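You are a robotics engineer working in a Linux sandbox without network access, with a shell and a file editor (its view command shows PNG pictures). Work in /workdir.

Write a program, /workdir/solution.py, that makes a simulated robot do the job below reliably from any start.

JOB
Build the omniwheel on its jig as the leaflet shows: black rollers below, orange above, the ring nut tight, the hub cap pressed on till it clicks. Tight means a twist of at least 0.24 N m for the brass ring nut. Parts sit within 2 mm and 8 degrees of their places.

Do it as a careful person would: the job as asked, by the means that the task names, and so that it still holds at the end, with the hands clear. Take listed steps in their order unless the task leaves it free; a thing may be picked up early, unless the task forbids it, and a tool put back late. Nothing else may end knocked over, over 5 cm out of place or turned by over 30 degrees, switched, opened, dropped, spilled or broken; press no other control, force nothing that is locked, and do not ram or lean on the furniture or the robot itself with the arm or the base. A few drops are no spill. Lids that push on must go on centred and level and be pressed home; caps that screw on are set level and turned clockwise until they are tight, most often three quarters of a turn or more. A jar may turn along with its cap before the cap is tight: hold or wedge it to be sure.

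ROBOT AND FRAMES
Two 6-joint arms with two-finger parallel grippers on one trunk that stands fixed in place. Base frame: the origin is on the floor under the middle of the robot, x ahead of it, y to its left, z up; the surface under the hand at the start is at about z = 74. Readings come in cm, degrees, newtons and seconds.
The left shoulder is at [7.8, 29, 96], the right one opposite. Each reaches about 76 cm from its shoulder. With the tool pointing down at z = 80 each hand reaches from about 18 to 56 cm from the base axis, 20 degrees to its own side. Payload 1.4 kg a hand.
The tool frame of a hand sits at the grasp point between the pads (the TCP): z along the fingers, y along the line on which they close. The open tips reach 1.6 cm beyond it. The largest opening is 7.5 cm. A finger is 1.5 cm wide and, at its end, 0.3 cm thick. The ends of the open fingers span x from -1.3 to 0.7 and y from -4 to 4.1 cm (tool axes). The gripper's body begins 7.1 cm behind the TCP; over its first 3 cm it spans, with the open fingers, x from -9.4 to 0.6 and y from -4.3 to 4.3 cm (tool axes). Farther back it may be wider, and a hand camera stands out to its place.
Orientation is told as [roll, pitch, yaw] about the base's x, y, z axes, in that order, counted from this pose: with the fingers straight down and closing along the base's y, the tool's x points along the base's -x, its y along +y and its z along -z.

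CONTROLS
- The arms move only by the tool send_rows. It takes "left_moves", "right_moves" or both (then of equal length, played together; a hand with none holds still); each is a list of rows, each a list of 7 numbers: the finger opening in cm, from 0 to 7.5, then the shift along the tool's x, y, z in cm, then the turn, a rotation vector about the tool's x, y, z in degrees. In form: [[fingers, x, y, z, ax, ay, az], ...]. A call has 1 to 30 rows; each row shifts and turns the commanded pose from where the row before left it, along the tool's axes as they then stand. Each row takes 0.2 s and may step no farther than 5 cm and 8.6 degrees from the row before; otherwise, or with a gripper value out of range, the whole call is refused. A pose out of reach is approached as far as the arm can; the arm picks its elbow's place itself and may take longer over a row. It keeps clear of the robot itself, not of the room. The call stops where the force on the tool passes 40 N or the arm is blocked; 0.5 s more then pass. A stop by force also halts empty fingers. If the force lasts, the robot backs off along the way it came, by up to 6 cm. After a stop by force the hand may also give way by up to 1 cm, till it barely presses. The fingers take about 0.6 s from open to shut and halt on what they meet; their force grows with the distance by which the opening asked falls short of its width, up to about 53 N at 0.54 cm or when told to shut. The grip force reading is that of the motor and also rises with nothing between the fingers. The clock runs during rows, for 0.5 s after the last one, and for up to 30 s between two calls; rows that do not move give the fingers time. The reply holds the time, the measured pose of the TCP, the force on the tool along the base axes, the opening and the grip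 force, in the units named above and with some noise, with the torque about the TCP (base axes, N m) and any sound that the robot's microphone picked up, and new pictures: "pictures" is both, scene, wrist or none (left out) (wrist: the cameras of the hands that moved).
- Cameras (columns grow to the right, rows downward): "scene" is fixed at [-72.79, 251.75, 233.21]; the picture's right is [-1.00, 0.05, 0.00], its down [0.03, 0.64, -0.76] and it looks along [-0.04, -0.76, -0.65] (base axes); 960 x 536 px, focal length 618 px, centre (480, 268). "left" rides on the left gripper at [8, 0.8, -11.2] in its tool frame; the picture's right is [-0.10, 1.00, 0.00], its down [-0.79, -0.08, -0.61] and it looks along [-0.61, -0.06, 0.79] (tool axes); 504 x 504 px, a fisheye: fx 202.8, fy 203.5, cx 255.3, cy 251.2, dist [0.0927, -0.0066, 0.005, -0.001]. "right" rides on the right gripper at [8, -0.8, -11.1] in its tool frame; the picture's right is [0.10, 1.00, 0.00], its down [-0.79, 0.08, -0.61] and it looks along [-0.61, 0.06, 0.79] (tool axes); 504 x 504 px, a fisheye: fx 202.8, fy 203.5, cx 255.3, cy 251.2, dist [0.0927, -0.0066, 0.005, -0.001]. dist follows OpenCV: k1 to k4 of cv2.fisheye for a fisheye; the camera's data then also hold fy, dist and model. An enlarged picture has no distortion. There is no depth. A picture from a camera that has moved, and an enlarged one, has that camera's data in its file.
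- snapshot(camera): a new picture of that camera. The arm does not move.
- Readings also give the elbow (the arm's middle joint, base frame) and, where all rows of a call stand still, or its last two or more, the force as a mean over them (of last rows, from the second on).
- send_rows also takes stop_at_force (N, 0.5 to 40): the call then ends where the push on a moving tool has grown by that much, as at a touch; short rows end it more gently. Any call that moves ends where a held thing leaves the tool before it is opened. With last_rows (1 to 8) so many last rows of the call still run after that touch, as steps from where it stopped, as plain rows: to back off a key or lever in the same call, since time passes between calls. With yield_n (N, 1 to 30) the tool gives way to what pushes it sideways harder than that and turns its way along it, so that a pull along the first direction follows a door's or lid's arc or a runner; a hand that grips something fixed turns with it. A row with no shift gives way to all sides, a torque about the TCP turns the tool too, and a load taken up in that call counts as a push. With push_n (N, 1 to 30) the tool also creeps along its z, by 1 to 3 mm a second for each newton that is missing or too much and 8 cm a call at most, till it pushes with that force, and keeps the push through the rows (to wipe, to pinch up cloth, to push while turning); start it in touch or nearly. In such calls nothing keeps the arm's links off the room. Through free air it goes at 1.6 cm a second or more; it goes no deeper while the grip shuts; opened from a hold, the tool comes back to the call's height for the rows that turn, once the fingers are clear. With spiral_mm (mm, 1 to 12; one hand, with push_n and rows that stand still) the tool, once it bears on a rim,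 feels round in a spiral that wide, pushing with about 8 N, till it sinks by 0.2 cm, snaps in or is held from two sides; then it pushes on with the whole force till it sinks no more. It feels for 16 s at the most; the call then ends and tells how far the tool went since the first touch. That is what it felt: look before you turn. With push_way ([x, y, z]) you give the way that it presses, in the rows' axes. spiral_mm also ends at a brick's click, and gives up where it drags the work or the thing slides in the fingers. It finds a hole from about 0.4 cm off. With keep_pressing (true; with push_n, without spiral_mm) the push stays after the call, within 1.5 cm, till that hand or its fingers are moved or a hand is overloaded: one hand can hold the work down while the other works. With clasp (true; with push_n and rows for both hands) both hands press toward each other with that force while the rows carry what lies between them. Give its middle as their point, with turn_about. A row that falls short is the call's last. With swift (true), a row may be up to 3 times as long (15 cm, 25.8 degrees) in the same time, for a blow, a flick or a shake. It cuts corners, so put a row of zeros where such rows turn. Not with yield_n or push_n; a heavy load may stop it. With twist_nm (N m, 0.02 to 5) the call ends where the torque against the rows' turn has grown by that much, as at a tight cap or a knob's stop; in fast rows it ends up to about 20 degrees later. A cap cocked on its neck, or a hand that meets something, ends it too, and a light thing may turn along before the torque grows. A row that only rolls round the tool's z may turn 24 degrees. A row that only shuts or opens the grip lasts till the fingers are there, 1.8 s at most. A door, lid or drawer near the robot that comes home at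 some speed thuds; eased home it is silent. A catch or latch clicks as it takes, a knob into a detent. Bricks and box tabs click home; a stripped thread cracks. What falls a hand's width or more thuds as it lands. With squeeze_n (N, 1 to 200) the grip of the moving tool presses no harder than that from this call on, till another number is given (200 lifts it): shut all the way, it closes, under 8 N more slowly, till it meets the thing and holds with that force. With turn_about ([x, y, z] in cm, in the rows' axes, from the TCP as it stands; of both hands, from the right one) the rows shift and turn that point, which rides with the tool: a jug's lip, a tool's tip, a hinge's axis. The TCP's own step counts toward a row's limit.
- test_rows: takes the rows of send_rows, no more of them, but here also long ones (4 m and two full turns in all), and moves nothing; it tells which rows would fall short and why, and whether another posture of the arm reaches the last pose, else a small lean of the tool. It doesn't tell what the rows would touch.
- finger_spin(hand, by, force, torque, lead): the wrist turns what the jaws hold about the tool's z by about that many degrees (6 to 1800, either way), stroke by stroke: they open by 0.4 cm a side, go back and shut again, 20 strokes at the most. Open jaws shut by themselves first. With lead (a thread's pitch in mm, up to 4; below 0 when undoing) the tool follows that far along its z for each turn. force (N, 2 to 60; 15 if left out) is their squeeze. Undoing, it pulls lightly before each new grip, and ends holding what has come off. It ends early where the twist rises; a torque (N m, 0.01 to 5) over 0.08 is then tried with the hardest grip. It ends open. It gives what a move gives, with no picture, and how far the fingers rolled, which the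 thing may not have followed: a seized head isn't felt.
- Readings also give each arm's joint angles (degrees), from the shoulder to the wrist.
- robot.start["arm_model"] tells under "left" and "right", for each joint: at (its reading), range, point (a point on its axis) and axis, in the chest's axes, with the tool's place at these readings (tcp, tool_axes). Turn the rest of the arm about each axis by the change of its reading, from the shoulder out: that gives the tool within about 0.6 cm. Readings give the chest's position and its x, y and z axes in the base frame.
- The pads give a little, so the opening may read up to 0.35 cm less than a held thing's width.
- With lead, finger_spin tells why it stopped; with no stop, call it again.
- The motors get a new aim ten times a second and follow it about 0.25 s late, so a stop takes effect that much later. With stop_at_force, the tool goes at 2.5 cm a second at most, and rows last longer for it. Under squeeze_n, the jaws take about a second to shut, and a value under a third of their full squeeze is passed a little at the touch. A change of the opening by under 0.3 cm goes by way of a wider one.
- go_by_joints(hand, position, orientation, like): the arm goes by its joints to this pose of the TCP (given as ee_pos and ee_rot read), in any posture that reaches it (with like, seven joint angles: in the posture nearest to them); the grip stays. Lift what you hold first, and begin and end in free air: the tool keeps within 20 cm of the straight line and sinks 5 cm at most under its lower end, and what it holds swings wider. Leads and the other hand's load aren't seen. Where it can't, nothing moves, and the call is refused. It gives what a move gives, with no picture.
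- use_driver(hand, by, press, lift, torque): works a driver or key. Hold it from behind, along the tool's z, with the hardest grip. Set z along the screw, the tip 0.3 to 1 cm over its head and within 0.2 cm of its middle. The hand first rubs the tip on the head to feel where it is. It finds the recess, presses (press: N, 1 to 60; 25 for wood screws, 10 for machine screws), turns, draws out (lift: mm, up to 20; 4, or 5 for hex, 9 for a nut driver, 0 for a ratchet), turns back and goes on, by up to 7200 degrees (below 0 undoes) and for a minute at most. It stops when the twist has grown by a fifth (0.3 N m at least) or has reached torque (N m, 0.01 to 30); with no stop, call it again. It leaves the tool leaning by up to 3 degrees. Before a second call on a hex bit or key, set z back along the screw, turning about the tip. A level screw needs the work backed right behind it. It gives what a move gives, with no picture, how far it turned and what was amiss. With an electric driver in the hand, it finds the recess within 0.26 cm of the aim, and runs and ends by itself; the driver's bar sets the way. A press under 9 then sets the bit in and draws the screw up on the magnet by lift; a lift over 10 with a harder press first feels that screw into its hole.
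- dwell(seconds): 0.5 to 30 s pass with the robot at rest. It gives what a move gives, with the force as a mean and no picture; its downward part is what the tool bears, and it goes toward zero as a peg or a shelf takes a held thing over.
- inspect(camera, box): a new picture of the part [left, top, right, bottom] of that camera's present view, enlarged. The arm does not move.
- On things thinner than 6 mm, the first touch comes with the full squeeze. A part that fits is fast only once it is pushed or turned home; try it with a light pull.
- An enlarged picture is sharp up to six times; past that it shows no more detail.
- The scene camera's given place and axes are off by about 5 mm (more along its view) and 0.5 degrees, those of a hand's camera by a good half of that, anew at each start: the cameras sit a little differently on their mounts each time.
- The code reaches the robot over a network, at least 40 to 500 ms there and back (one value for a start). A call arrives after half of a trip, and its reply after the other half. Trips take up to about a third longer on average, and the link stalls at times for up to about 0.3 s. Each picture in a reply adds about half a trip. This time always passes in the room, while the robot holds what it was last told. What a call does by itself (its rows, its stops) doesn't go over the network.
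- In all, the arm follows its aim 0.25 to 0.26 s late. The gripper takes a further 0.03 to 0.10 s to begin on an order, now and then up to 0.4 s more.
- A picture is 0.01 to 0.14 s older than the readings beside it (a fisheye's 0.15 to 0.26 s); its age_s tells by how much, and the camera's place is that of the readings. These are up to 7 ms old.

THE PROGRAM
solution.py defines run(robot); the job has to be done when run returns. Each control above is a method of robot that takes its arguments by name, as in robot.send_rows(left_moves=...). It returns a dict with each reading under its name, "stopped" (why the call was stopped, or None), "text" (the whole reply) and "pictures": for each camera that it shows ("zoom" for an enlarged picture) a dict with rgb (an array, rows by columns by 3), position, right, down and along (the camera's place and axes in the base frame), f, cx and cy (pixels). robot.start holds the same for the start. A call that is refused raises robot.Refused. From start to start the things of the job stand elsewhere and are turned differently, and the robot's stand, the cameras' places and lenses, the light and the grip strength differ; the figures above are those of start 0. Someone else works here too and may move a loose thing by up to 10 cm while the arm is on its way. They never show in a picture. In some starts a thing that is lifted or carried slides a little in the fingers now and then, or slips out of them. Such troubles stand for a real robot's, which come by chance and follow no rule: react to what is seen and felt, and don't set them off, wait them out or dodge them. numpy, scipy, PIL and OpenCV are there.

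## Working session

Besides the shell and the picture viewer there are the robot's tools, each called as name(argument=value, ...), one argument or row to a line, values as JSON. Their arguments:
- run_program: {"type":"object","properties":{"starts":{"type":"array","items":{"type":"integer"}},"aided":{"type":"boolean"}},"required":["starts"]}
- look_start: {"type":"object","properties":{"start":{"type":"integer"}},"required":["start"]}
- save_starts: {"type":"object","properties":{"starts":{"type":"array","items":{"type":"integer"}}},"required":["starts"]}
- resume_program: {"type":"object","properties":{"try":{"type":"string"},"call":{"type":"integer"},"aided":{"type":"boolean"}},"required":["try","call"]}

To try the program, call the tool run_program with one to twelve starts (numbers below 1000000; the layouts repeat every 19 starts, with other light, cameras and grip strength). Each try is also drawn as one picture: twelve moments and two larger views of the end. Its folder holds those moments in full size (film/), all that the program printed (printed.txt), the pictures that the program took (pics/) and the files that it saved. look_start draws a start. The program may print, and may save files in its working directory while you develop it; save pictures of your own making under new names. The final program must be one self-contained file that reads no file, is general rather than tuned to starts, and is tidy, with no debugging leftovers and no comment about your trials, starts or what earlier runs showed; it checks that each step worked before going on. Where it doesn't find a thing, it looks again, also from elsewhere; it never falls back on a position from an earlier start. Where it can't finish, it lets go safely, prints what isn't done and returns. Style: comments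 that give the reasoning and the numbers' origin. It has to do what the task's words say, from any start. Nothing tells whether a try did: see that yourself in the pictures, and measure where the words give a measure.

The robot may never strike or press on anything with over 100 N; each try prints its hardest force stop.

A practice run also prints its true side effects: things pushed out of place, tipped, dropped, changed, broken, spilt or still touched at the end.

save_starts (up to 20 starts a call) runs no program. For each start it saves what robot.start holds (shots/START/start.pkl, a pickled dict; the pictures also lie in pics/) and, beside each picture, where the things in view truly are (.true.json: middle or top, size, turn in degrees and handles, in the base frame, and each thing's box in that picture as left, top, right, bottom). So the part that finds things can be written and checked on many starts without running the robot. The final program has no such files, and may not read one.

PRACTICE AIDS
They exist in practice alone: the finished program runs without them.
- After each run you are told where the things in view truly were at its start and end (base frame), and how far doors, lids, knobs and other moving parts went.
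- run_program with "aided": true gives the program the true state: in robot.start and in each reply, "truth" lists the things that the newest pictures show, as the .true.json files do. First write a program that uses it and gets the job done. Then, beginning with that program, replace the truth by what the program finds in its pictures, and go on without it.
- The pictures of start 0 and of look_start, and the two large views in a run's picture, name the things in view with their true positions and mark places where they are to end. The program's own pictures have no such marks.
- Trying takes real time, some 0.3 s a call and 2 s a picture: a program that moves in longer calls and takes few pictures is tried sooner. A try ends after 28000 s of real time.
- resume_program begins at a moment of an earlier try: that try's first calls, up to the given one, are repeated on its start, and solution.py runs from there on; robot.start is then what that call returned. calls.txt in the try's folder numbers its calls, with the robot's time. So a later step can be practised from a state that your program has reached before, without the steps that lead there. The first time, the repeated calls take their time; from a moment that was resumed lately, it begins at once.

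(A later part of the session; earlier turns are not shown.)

```bash
cd /workdir && cat final.sh && cat src/a_geometry.py src/b_shapes.py src/e_colours.py
```

```text
#!/bin/sh
cd /workdir && cat src/[a-y]_*.py > solution.py && python -c "import solution" && wc solution.py
"""Builds the omniwheel on its jig in the leaflet's order: hub, grey disc, six black rollers, white disc,
six orange rollers, blue disc, brass ring nut, hub cap.

The parts fit to within a millimetre, while the arms' readings are off by some millimetres and degrees. So:
- Each arm first learns its own errors from pictures of the jig, which is fixed.
- Things are found by colour in wide pictures, and measured by fitting their models' edges to enlarged ones.
- For each part, the arm, grip and seat are chosen that leave the hand the most room. A part that can't be
  fitted as it lies is first laid ready in front of the robot.
- The held part and its seat are measured in the same picture, so that the camera's own error drops out.
- A part counts as fitted only when pictures from two sides show it in its seat.

Lengths are in cm, angles in degrees, forces in N and torques in N m.
"""
from collections import namedtuple
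from contextlib import suppress
from copy import copy
from itertools import product

import cv2
import numpy as np
from scipy.spatial.transform import Rotation

TABLE_Z = 74.0      # its rough height as told; the frame that the arms learn makes this exact


class Unfinished(Exception):
    """The job can't go on; the text tells why."""


class Slipped(Exception):
    """The part is no longer between the fingers."""


# ---------------------------------------------------------------- poses (4 x 4, cm, degrees)

def shift(x=0.0, y=0.0, z=0.0):
    pose = np.eye(4)
    pose[:3, 3] = x, y, z
    return pose


def _turn(i, j, degrees):
    pose = np.eye(4)
    c, s = np.cos(np.radians(degrees)), np.sin(np.radians(degrees))
    pose[i, i], pose[i, j], pose[j, i], pose[j, j] = c, -s, s, c
    return pose


def rx(degrees):
    return _turn(1, 2, degrees)


def ry(degrees):
    return _turn(2, 0, degrees)


def rz(degrees):
    return _turn(0, 1, degrees)


def inv(pose):
    out = np.eye(4)
    out[:3, :3] = pose[:3, :3].T
    out[:3, 3] = -pose[:3, 3] @ pose[:3, :3]
    return out


def apply(pose, points):
    return np.asarray(points, float) @ pose[:3, :3].T + pose[:3, 3]


def placed(poses, points):
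    """The points as each of the poses carries them."""
    return points @ np.swapaxes(poses[..., :3, :3], -1, -2) + poses[..., None, :3, 3]


def nudged(pose, step):
    """The pose shifted by step[:3] and turned about its own origin by step[3:], in outer axes."""
    out = pose.copy()
    out[:3, :3] = cv2.Rodrigues(np.radians(np.asarray(step[3:], float)))[0] @ pose[:3, :3]
    out[:3, 3] += step[:3]
    return out


def difference(start, goal):
    """The step for which nudged(start, step) is the goal."""
    turn = Rotation.from_matrix(goal[:3, :3] @ start[:3, :3].T).as_rotvec(degrees=True)
    return np.r_[goal[:3, 3] - start[:3, 3], turn]


def norm(vectors):
    return np.linalg.norm(vectors, axis=-1)


def unit(vectors):
    return vectors / np.maximum(norm(vectors), 1e-9)[..., None]


def yaw_of(pose):
    return np.degrees(np.arctan2(pose[1, 0], pose[0, 0]))


def tilt_of(pose):
    return np.degrees(np.arccos(np.clip(pose[2, 2], -1, 1)))


def wrapped(angle, period=360.0):
    return (angle + period / 2) % period - period / 2


# ---------------------------------------------------------------- solid models

EDGE_STEP = 0.1     # spacing of the points on a model's edges


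class Section:
    """A flat figure (loops round its pieces and its holes) with a table of distances."""
    CELL, BORDER = 0.02, 1.5    # finer than the closest fit; wider than any clearance that matters

    def __init__(self, loops):
        self.low = np.vstack(loops).min(0) - self.BORDER
        size = ((np.vstack(loops).max(0) + self.BORDER - self.low) / self.CELL).astype(int) + 1
        mask = np.zeros(size[::-1], np.uint8)
        cv2.fillPoly(mask, [np.int32((loop - self.low) / self.CELL * 16) for loop in loops], 1, shift=4)
        self.table = self.CELL * (cv2.distanceTransform(1 - mask, cv2.DIST_L2, 5)
                                  - cv2.distanceTransform(mask, cv2.DIST_L2, 5) + 0.5)

    def distance(self, u, v):
        rows, columns = self.table.shape
        column = np.clip((u - self.low[0]) / self.CELL + 0.5, 0, columns - 1).astype(int)
        row = np.clip((v - self.low[1]) / self.CELL + 0.5, 0, rows - 1).astype(int)
        return self.table[row, column]


def along_path(corners):
    """Evenly spaced points on a chain of straight lines: rows of place and direction."""
    legs = np.diff(corners, axis=0)
    ends = np.r_[0, np.cumsum(norm(legs))]
    count = max(1, round(ends[-1] / EDGE_STEP))
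    way = (np.arange(count) + 0.5) * ends[-1] / count
    leg = np.searchsorted(ends, way) - 1
    directions = unit(legs)[leg]
    return np.c_[corners[leg] + directions * (way - ends[leg])[:, None], directions]


def around_loop(loop, z):
    return along_path(np.c_[np.r_[loop, loop[:1]], np.full(len(loop) + 1, z)])


def polar(radius, degrees):
    angles = np.radians(degrees)
    return radius * np.c_[np.cos(angles), np.sin(angles)]


def circle(radius):
    return polar(radius, np.arange(0, 360, 5))


def hexagon(across_flats):
    """Two of its flats face along x."""
    return polar(across_flats / np.sqrt(3), np.arange(30, 360, 60))


def rectangle(x0, x1, y0, y1):
    return np.array([[x0, y0], [x1, y0], [x1, y1], [x0, y1]], float)


class Prism:
    """A flat figure drawn out along z."""

    def __init__(self, loops, bottom, top, frame=np.eye(4)):
        self.section, self.bottom, self.top, self.frame = Section(loops), bottom, top, frame
        edges = [around_loop(loop, z) for loop in loops for z in (bottom, top)]
        for loop in loops:
            sides = unit(loop - np.roll(loop, 1, 0))
            sharp = (sides * np.roll(sides, -1, 0)).sum(1) < 0.8    # true corners, not the small bends of an arc
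            edges += [along_path(np.array([[x, y, bottom], [x, y, top]])) for x, y in loop[sharp]]
        self.edges = np.vstack(edges)

    def distance(self, points):
        x, y, z = np.moveaxis(points, -1, 0)
        return np.maximum(self.section.distance(x, y), np.maximum(self.bottom - z, z - self.top))

    def outline(self, eye):
        return np.zeros((0, 6))


class Turned:
    """A body of revolution about z, from its outer profile of (radius, z) and its bore's radius."""

    def __init__(self, profile, bore=0.0, frame=np.eye(4)):
        profile = np.array(profile, float)
        self.frame = frame
        (first, bottom), (last, top) = profile[0], profile[-1]
        inner = bore or -1.0
        self.section = Section([np.r_[profile, [[inner, top], [inner, bottom]]]])
        rings = [(first, bottom), (last, top)] + ([(bore, bottom), (bore, top)] if bore else [])
        self.edges = np.vstack([around_loop(circle(radius), z) for radius, z in rings])
        self.flank = along_path(profile)

    def distance(self, points):
        x, y, z = np.moveaxis(points, -1, 0)
        return self.section.distance(np.hypot(x, y), z)

    def outline(self, eye):
        """Where the lines of sight from the eye graze the flank."""
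        r, z, dr, dz = self.flank.T
        cosine = (r + dr / dz * (eye[2] - z)) / max(np.hypot(eye[0], eye[1]), 1e-6)
        grazed = np.abs(cosine) < 0.9
        sides = []
        for sign in (-1, 1):
            angle = np.arctan2(eye[1], eye[0]) + sign * np.arccos(np.clip(cosine, -1, 1))
            c, s = np.cos(angle), np.sin(angle)
            points = np.c_[r * c, r * s, z]
            directions = unit(np.cross(np.c_[dz * c, dz * s, -dr], eye - points))
            sides.append(np.c_[points, directions][grazed])
        return np.vstack(sides)


class Lofted:
    """A body whose cross-sections are rectangles, from rows of (z, x0, x1, y0, y1) with rising z."""

    def __init__(self, sections, frame=np.eye(4)):
        self.sections, self.frame = np.array(sections, float), frame
        rings = np.array([np.c_[rectangle(*row[1:]), np.full(4, row[0])] for row in self.sections])
        self.edges = np.vstack([along_path(rings[:, corner]) for corner in range(4)]
                               + [around_loop(rings[-1, :, :2], rings[-1, 0, 2])])

    def bounds(self, z):
        return [np.interp(z, self.sections[:, 0], column) for column in self.sections.T[1:]]

    def distance(self, points):
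        x, y, z = np.moveaxis(points, -1, 0)
        x0, x1, y0, y1 = self.bounds(z)
        return np.max([x0 - x, x - x1, y0 - y, y - y1, self.sections[0, 0] - z, z - self.sections[-1, 0]], axis=0)

    def outline(self, eye):
        return np.zeros((0, 6))

    def skin(self, heights, spacings):
        """Points round the cross-sections at these heights."""
        points = []
        for z, spacing in np.broadcast(heights, spacings):
            corners = np.c_[rectangle(*self.bounds(z)), np.full(4, z)]
            for a, b in zip(corners, np.roll(corners, 1, 0)):
                points.extend(np.linspace(a, b, int(np.ceil(norm(b - a) / spacing)), endpoint=False))
        return np.array(points)


def moved_edges(pose, edges):
    return np.c_[apply(pose, edges[:, :3]), edges[:, 3:] @ pose[:3, :3].T]


class Shape:
    """A union of solids. Of the unseen ones only the outline of a round flank is looked for."""

    def __init__(self, *solids, unseen=()):
        self.solids = (*solids, *unseen)
        edges = np.vstack([moved_edges(solid.frame, solid.edges) for solid in solids])
        self.middle = (edges[:, :3].min(0) + edges[:, :3].max(0)) / 2
        self.radius = norm(edges[:, :3] - self.middle).max()
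        # Where two solids merely join, half or all of a small ring round the edge is inside.
        first = unit(np.cross(edges[:, 3:], [0.36, 0.48, 0.8]))     # any direction that no edge has
        second = np.cross(edges[:, 3:], first)
        ring = np.stack([edges[:, :3] + a * first + b * second for a, b in polar(0.12, np.arange(0, 360, 10))])
        buried = (self.distance(ring) < 0).mean(0)
        self.edges = edges[(np.abs(buried - 0.5) > 0.08) & (buried < 0.85)]

    def distance(self, points):
        """Signed distance from the surface; exact enough up to Section.BORDER."""
        return np.min([solid.distance(apply(inv(solid.frame), points)) for solid in self.solids], axis=0)

    def edges_from(self, eye):
        outlines = [moved_edges(solid.frame, solid.outline(apply(inv(solid.frame), eye))) for solid in self.solids]
        return np.vstack([self.edges] + outlines)


class Group:
    """Bodies that are fitted to a picture as one shape."""

    def __init__(self, bodies):
        self.bodies = bodies
        middles = np.array([apply(pose, shape.middle) for shape, pose in bodies])
        self.middle = middles.mean(0)
        self.radius = max(norm(middles - self.middle) + [shape.radius for shape, _ in bodies])

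    def distance(self, points):
        return clearance(points, self.bodies)

    def edges_from(self, eye):
        return np.vstack([moved_edges(pose, shape.edges_from(apply(inv(pose), eye))) for shape, pose in self.bodies])


def clearance(points, bodies):
    """Each point's distance from the nearest of the bodies, which are pairs of shape and pose."""
    gaps = np.full(points.shape[:-1], Section.BORDER)
    for shape, pose in bodies:
        offset = points - apply(pose, shape.middle)
        near = np.einsum("...i,...i", offset, offset) < (shape.radius + Section.BORDER) ** 2
        if near.any():
            gaps[near] = np.minimum(gaps[near], shape.distance(apply(inv(pose), points[near])))
    return gaps


# ---------------------------------------------------------------- colours, and the table seen from above

TABLE_TINT = np.array([0.76, 1.0, 0.88])    # the green mat's colour, where the white disc is neutral
GRID_STEP = 0.5
GRID_X, GRID_Y = np.arange(10, 92, GRID_STEP), np.arange(-62, 62, GRID_STEP)
GRID = np.stack(np.meshgrid(GRID_X, GRID_Y, [TABLE_Z], indexing="ij"), -1)[:, :, 0]
# The told reach of 76 cm from a shoulder, and 3 cm more for the fingertips and a part's own size.
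WITHIN_REACH = (np.hypot(GRID[..., 0] - 6, np.abs(GRID[..., 1]) - 30) < 79) & (np.abs(GRID[..., 1]) < 59)
LEVELS = np.arange(0.9, 10, 1.0)            # heights over the table at which the pictures are laid together


def blurred(image, pixels):
    return cv2.GaussianBlur(image.astype(np.float32), (0, 0), pixels)


def mat_colour(view):
    """The mat's colour in a wide picture. It stands for the light and the camera's colour cast."""
    pixels = view.pixels(GRID[24:130:2, 36:-36:2]).reshape(-1, 2)      # the middle of the table
    column, row = pixels[view.shows(pixels)].astype(int).T
    colours = view.smooth[row, column]
    return np.median(colours[(colours[:, 1] > 1.08 * colours[:, 0]) & (colours[:, 1] > 50)], axis=0)


def colour_masks(view, mat):
    """Where the picture has each of the parts' colours. The limits lie halfway between their measured values."""
    hue, saturation, value = cv2.split(cv2.cvtColor(np.float32(view.smooth / mat * TABLE_TINT), cv2.COLOR_RGB2HSV))
    hue = wrapped(hue - 150) + 150
    green = (np.abs(hue - 150) < 22) & (saturation > 0.15) & (value > 0.4)
    # Brightness counts against that of the mat round about, which takes out shadows and the lens's dark rim.
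    light = (cv2.blur(value * green, (71, 71)) + 0.01) / (cv2.blur(np.float32(green), (71, 71)) + 0.01)
    # In an enlarged picture that mat lies in the part's own shadow, which would make a black part seem lighter.
    black_up_close = (view.fisheye is None) & (value < 0.58)
    value = value / light
    plain = ~green & (saturation < 0.3)
    vivid = saturation > 0.42
    return {"green": green,
            "plain": plain,
            "black": plain & ((value < 0.58) | black_up_close),
            "dark": plain & (value < 0.85),
            "steel": plain & (value > 0.58),
            "grey": plain & (value > 0.58) & ((value < 1.15) | (saturation > 0.045)),
            "white": plain & (value > 1.1) & (saturation < 0.075),
            "red": vivid & (hue < 10),
            "orange": vivid & (hue >= 10) & (hue < 32),
            "brass": vivid & (hue >= 32) & (hue < 70),
            "blue": vivid & (np.abs(hue - 219) < 20)}


def outlines_of(camera, bodies, brush=7):
    """A mask of the convex outlines of the bodies' solids, drawn with a brush so many pixels wide."""
    mask = np.zeros(camera.size[::-1], np.uint8)
    for shape, pose in bodies:
        for solid in shape.solids:
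            pixels = camera.pixels(apply(pose @ solid.frame, solid.edges[:, :3]))
            if camera.shows(pixels).any():
                cv2.fillConvexPoly(mask, cv2.convexHull(np.int32(pixels)), 1)
    return cv2.dilate(mask, np.ones((brush, brush), np.uint8)) > 0


def open_sight(camera):
    """The part of a wide picture that is neither the hand itself nor the lens's rim."""
    mask = np.zeros(camera.size[::-1], np.uint8)
    cv2.circle(mask, tuple(int(v) for v in camera.size // 2), int(camera.size[0] * 0.478), 1, -1)
    return (mask > 0) & ~outlines_of(camera, camera.hand)


def from_above(view, masks, height):
    """The masks as they fall on the plane at this height over the table."""
    pixels = np.float32(view.pixels(GRID + [0, 0, height]))
    return [cv2.remap(np.float32(mask), pixels, None, cv2.INTER_LINEAR) for mask in masks]


def ring_mean(image, inner, outer):
    """The mean over a ring round each place of a picture from above."""
    steps = np.arange(-int(outer / GRID_STEP), int(outer / GRID_STEP) + 1) * GRID_STEP
    radius = np.hypot(*np.meshgrid(steps, steps))
    ring = np.float32((radius >= inner) & (radius <= outer))
    return cv2.filter2D(image, -1, ring / ring.sum())


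class Glance:
    """A wide picture, sorted into colours."""

    def __init__(self, view):
        self.view, self.mat, self.sight = view, mat_colour(view), open_sight(view)
        self.masks = colour_masks(view, self.mat)


def likely_places(glances, colour, look, floors=(0,), region=WITHIN_REACH, known=()):
    """Where a thing of this colour and look may stand, the likeliest first. The known bodies don't count.

    Laid together on a plane at the right height, the pictures agree on a patch of its colour.
    """
    masks = [(glance.view, glance.masks[colour], glance.sight & ~outlines_of(glance.view, known, 3)) for glance in glances]
    scores = []
    for floor in floors:
        score = 1.0
        for height, inner, outer in look.spots:
            hits, seen = np.sum([from_above(view, [mask & sight, sight], floor + height) for view, mask, sight in masks], axis=0)
            share = hits / (seen + 0.5)
            score = np.minimum(score, ring_mean(share, 0, inner) - ring_mean(share, outer, outer + 1))
        scores.append(blurred(score, 0.7))
    score = np.max(scores, axis=0)
    size = 2 * round(0.75 * look.spots[0][2] / GRID_STEP) + 1
    # The limit is low, since a wrong lead only costs a closer look.
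    top = (score == cv2.dilate(score, np.ones((size, size), np.uint8))) & (score > 0.15) & region
    places = GRID[top] + np.outer(np.array(floors)[np.argmax(scores, axis=0)[top]], [0, 0, 1])
    return places[np.argsort(-score[top])]
```

```bash
cd /workdir && cat src/d_vision.py; sed -n 303,322p src/g_cell.py
```

```text
# ---------------------------------------------------------------- pictures

class Camera:
    """A picture's lens at a pose (x right, y down, z ahead). hand: the bodies of the hand that carries it."""

    def __init__(self, picture, pose, hand=()):
        self.pose, self.hand = pose, list(hand)
        self.focal = np.array([picture["f"], picture.get("fy", picture["f"])])
        self.centre = np.array([picture["cx"], picture["cy"]]) - 0.5
        self.fisheye = picture.get("dist")
        self.size = np.array(picture["rgb"].shape[1::-1])

    def _bent(self, angle):
        return angle * np.polyval(np.r_[self.fisheye[::-1], 1], angle ** 2)

    def pixels(self, points):
        local = apply(inv(self.pose), points)
        if self.fisheye is None:
            return self.centre + self.focal * local[..., :2] / np.maximum(local[..., 2:], 1e-3)
        angle = np.arctan2(norm(local[..., :2]), local[..., 2])
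        return self.centre + self.focal * unit(local[..., :2]) * self._bent(np.minimum(angle, 1.6))[..., None]

    def rays(self, pixels):
        flat = (np.asarray(pixels, float) - self.centre) / self.focal
        if self.fisheye is not None:
            angles = np.linspace(0, 1.5, 300)
            flat = unit(flat) * np.tan(np.interp(norm(flat), self._bent(angles), angles))[..., None]
        return unit(np.concatenate([flat, np.ones_like(flat[..., :1])], -1)) @ self.pose[:3, :3].T

    def on_plane(self, pixels, z):
        rays, eye = self.rays(pixels), self.pose[:3, 3]
        return eye + rays * (z - eye[2]) / np.minimum(rays[..., 2:], -1e-3)

    def shows(self, pixels, border=3):
        return ((pixels > border) & (pixels < self.size - 1 - border)).all(-1)

    def facing(self, centre, offsets):
        """Points at these offsets from the centre, in the plane that faces the camera."""
        sight = unit(centre - self.pose[:3, 3])
        across = unit(np.cross(sight, self.pose[:3, 1]))
        return centre + offsets @ [across, np.cross(sight, across)]

    def scale_at(self, point):
        """Pixels per cm."""
        return self.focal[0] / norm(point - self.pose[:3, 3])


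class View(Camera):
    """A picture with its camera."""

    def __init__(self, picture, pose, hand=()):
        super().__init__(picture, pose, hand)
        self.rgb = picture["rgb"]
        self.smooth = cv2.GaussianBlur(self.rgb.astype(np.float32), (0, 0), 0.9)
        # Slopes are scaled by the brightness round about, so that edges in the shade count too.
        gain = 1 / np.sqrt(cv2.GaussianBlur(self.smooth.mean(2), (0, 0), 6) + 10)[..., None]
        self.slope_x = cv2.Sobel(self.smooth, cv2.CV_32F, 1, 0) / 8 * gain
        self.slope_y = cv2.Sobel(self.smooth, cv2.CV_32F, 0, 1) / 8 * gain

    def move(self, motion):
        self.pose = motion @ self.pose
        self.hand = [(shape, motion @ pose) for shape, pose in self.hand]

    def edge_strength(self, pixels, normals):
        """The colour's change along the normals, and across them. pixels: n x m x 2."""
        grid = pixels.astype(np.float32)
        dx, dy = (cv2.remap(slope, grid, None, cv2.INTER_LINEAR) for slope in (self.slope_x, self.slope_y))
        nx, ny = normals[:, None, :1], normals[:, None, 1:]
        return norm(dx * nx + dy * ny), norm(dx * ny - dy * nx)


FAINT_EDGE = 0.22   # slope at which an edge counts by half; the cameras' grain gives about 0.08
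SIGHT_STEPS = np.cumsum(np.linspace(0.08, 0.45, 44))    # 12 cm along a line of sight, which passes the tallest part


def edge_weight(along, across):
    """From 0 to 1 with the edge's contrast; 0 where it runs over 30 degrees off the expected direction."""
    square = np.maximum(along ** 2 - 3 * across ** 2, 0)
    return square / (along ** 2 + FAINT_EDGE ** 2)


def visible_edges(view, shape, pose, others=(), most=700):
    """The shape's edges (in its own frame) that neither it nor the other bodies hide."""
    eye = view.pose[:3, 3]
    edges = shape.edges_from(apply(inv(pose), eye))
    edges = edges[view.shows(view.pixels(apply(pose, edges[:, :3])))]
    if len(edges) > most:
        edges = edges[np.linspace(0, len(edges) - 1, most).astype(int)]
    points = apply(pose, edges[:, :3])
    sight = points[:, None] + unit(eye - points)[:, None] * SIGHT_STEPS[:, None]
    return edges[(clearance(sight, [(shape, pose), *view.hand, *others]) > -0.025).all(1)]


def projected(view, edges, pose):
    """Pixels of the edge points and the edges' normals in the picture."""
    edges = moved_edges(pose, edges)
    pixels = view.pixels(edges[:, :3])
    return pixels, unit(view.pixels(edges[:, :3] + 0.01 * edges[:, 3:]) - pixels)[:, ::-1] * [1, -1]


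def edge_candidates(view, pixels, normals, reach):
    """For each point, offsets along its normal and a weight that is above zero at edges only."""
    offsets = np.arange(-np.ceil(reach) - 1, np.ceil(reach) + 2)
    along, across = view.edge_strength(pixels[:, None] + normals[:, None] * offsets[:, None], normals)
    before, here, after = along[:, :-2], along[:, 1:-1], along[:, 2:]
    peak = (here > before) & (here >= after)
    fraction = np.where(peak, (after - before) / np.maximum(2 * (2 * here - before - after), 1e-9), 0)
    return offsets[1:-1] + fraction, peak * edge_weight(here, across[:, 1:-1])


class Fit:
    """A fitted pose. support: the share of the visible edges that the picture bears out."""

    def __init__(self, pose, covariance, support=0.0):
        self.pose, self.covariance, self.support = pose, covariance, support


def edge_evidence(view, edges, pose, window):
    """The picture's edges near each model point, and how that point moves across them with the pose."""
    pixels, normals = projected(view, edges, pose)
    slopes = np.stack([((view.pixels(apply(nudged(pose, step), edges[:, :3])) - pixels) * normals).sum(1)
                       for step in 0.01 * np.eye(6)], 1) / 0.01
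    return (*edge_candidates(view, pixels, normals, 3 * window), slopes)


def fit_pose(views, shape, pose, spread, others=(), reach=0.2):
    """Draws the shape's edges onto those of one or more pictures, from a pose that is within reach cm of them.

    spread: how far off that pose may be, as six standard deviations in the outer axes or as their
    covariance. Each model point weighs all picture edges near it, in a window that narrows from round to round.
    """
    views = views if isinstance(views, list) else [views]
    expected, spread = pose, np.asarray(spread, float)
    covariance = spread if spread.ndim == 2 else np.diag(spread ** 2)
    prior = np.linalg.inv(covariance)
    widest = max(2.0, reach * views[0].scale_at(apply(pose, shape.middle)))
    for round_, window in enumerate(np.r_[np.geomspace(widest, 1.0, 7), 1.0]):
        if round_ % 3 == 0:
            in_sight = [(view, visible_edges(view, shape, pose, others)) for view in views]
            in_sight = [(view, edges) for view, edges in in_sight if len(edges) >= 12]
            if not in_sight:
                return Fit(pose, covariance)
        offsets, strengths, slopes = map(np.vstack, zip(*[edge_evidence(view, edges, pose, window) for view, edges in in_sight]))
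        step, so_far = np.zeros(6), difference(expected, pose)
        for _ in range(5):
            nearness = strengths * np.exp(-0.5 * ((offsets - (slopes @ step)[:, None]) / window) ** 2)
            # Neighbouring points err alike, so all of them together count as some thirty measurements.
            weights = nearness / (nearness.sum(1, keepdims=True) + 0.2) / window ** 2 * 30 / max(len(slopes), 100)
            information = slopes.T @ (slopes * weights.sum(1, keepdims=True))
            step = np.linalg.solve(information + prior, slopes.T @ (weights * offsets).sum(1) - prior @ so_far)
        pose = nudged(pose, step)
    # Less than 3 cm of edge could fit by chance, and counts for less.
    return Fit(pose, np.linalg.inv(information + prior), nearness.max(1).sum() / max(len(nearness), 3 / EDGE_STEP))


def best_of(fits):
    return max(fits, key=lambda fit: fit.support)


def slide_search(view, shape, poses, reach, others=(), keep=3):
    """Slides the edges of each pose over the picture by up to reach cm; gives the best poses."""
    middle = apply(poses[0], shape.middle)
    scale = view.scale_at(middle)
    cell = max(2, round(0.1 * scale))
    span = int(reach * scale / cell) + 1
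    maps = []       # one for each direction of an edge, in cells of about 1 mm
    for nx, ny in polar(1, np.arange(0, 180, 22.5)).astype(np.float32):
        along = norm(view.slope_x * nx + view.slope_y * ny)
        weight = edge_weight(along / 2, norm(view.slope_x * ny - view.slope_y * nx) / 2)
        small = cv2.resize(weight, None, fx=1 / cell, fy=1 / cell, interpolation=cv2.INTER_AREA)
        # Taking off the wider surroundings keeps clutter from attracting the model.
        maps.append(np.pad(cv2.GaussianBlur(small, (0, 0), 0.8) - 0.7 * cv2.GaussianBlur(small, (0, 0), 4), span + 1))
    windows = np.lib.stride_tricks.sliding_window_view(np.array(maps), (2 * span + 1,) * 2, axis=(1, 2))
    found = []
    for pose in poses:
        edges = visible_edges(view, shape, pose, others, most=350)
        if len(edges) < 12:
            continue
        pixels, normals = projected(view, edges, pose)
        layer = np.round(np.degrees(np.arctan2(normals[:, 1], normals[:, 0])) / 22.5).astype(int) % 8
        column, row = ((pixels + 0.5) / cell).astype(int).T + 1
        score = windows[layer, row, column].mean(0)
        down, right = np.array(np.unravel_index(score.argmax(), score.shape)) - span
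        middle = apply(pose, shape.middle)
        there = view.on_plane(view.pixels(middle) + cell * np.array([right, down]), middle[2])
        found.append((score.max(), shift(*(there - middle)) @ pose))
    return [pose for _, pose in sorted(found, key=lambda entry: -entry[0])[:keep]] or poses[:1]


def best_fit(view, shape, poses, spread, reach, others=()):
    """The best supported fit that is within reach cm of one of the poses."""
    starts = slide_search(view, shape, poses, reach, others)
    return best_of(fit_pose(view, shape, start, spread, others, 0.25) for start in starts)


def own_pixels(view, shape, pose, others=()):
    """Rows and columns of a sample of the pixels that would show this body."""
    middle, eye = apply(pose, shape.middle), view.pose[:3, 3]
    plane = view.facing(middle, shape.radius * np.mgrid[-1:1:22j, -1:1:22j].reshape(2, -1).T)
    sight = plane[:, None] + unit(plane - eye)[:, None] * np.arange(-shape.radius - 8, shape.radius, 0.25)[:, None]
    inside = clearance(sight, [(shape, pose)]) < -0.05
    hidden = np.cumsum(clearance(sight, [*view.hand, *others]) < 0, axis=1) > 0
    pixels = view.pixels(plane[(inside & ~hidden).any(1)])
    return tuple(np.round(pixels[view.shows(pixels)]).astype(int).T[::-1])
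                over_wheel = norm(GRID - self.jig.pose[:3, 3]) < DISC_RADIUS
                places += list(likely_places(glances, kind.colour, look, floors, over_wheel, known)[:1])
            leads += [(look, place) for place in places]
        return leads

    def mistaken(self, view, kind, place, others):
        """Under a colour cast, only their shapes tell the two pale discs apart. The grey one's is the white one's
        upper layer and fits both; the white one's fits the grey disc worse by 0.15 or more."""
        if kind not in (GREY_DISC, WHITE_DISC):
            return False
        grey, white = (self.measure(view, disc, place, others).support for disc in (GREY_DISC, WHITE_DISC))
        return (kind is WHITE_DISC) != (white > grey - 0.06)

    def follow_up(self, kind, look, place):
        """Notes the thing if an enlarged picture shows it near this place. In doubt, the hand goes closer for another."""
        arm, others = self.arms[int(place[1] < 0)], self.bodies()
        for within, lean in ((42, None), (22, 15)):
            view = self.look(arm, place + apply(look.poses[0], kind.shape.middle), kind.shape.radius + 2, within, lean, others)
            fit = self.measure(view, kind, place, others)
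            colour = coloured(arm, [view], kind, fit.pose, others)
```

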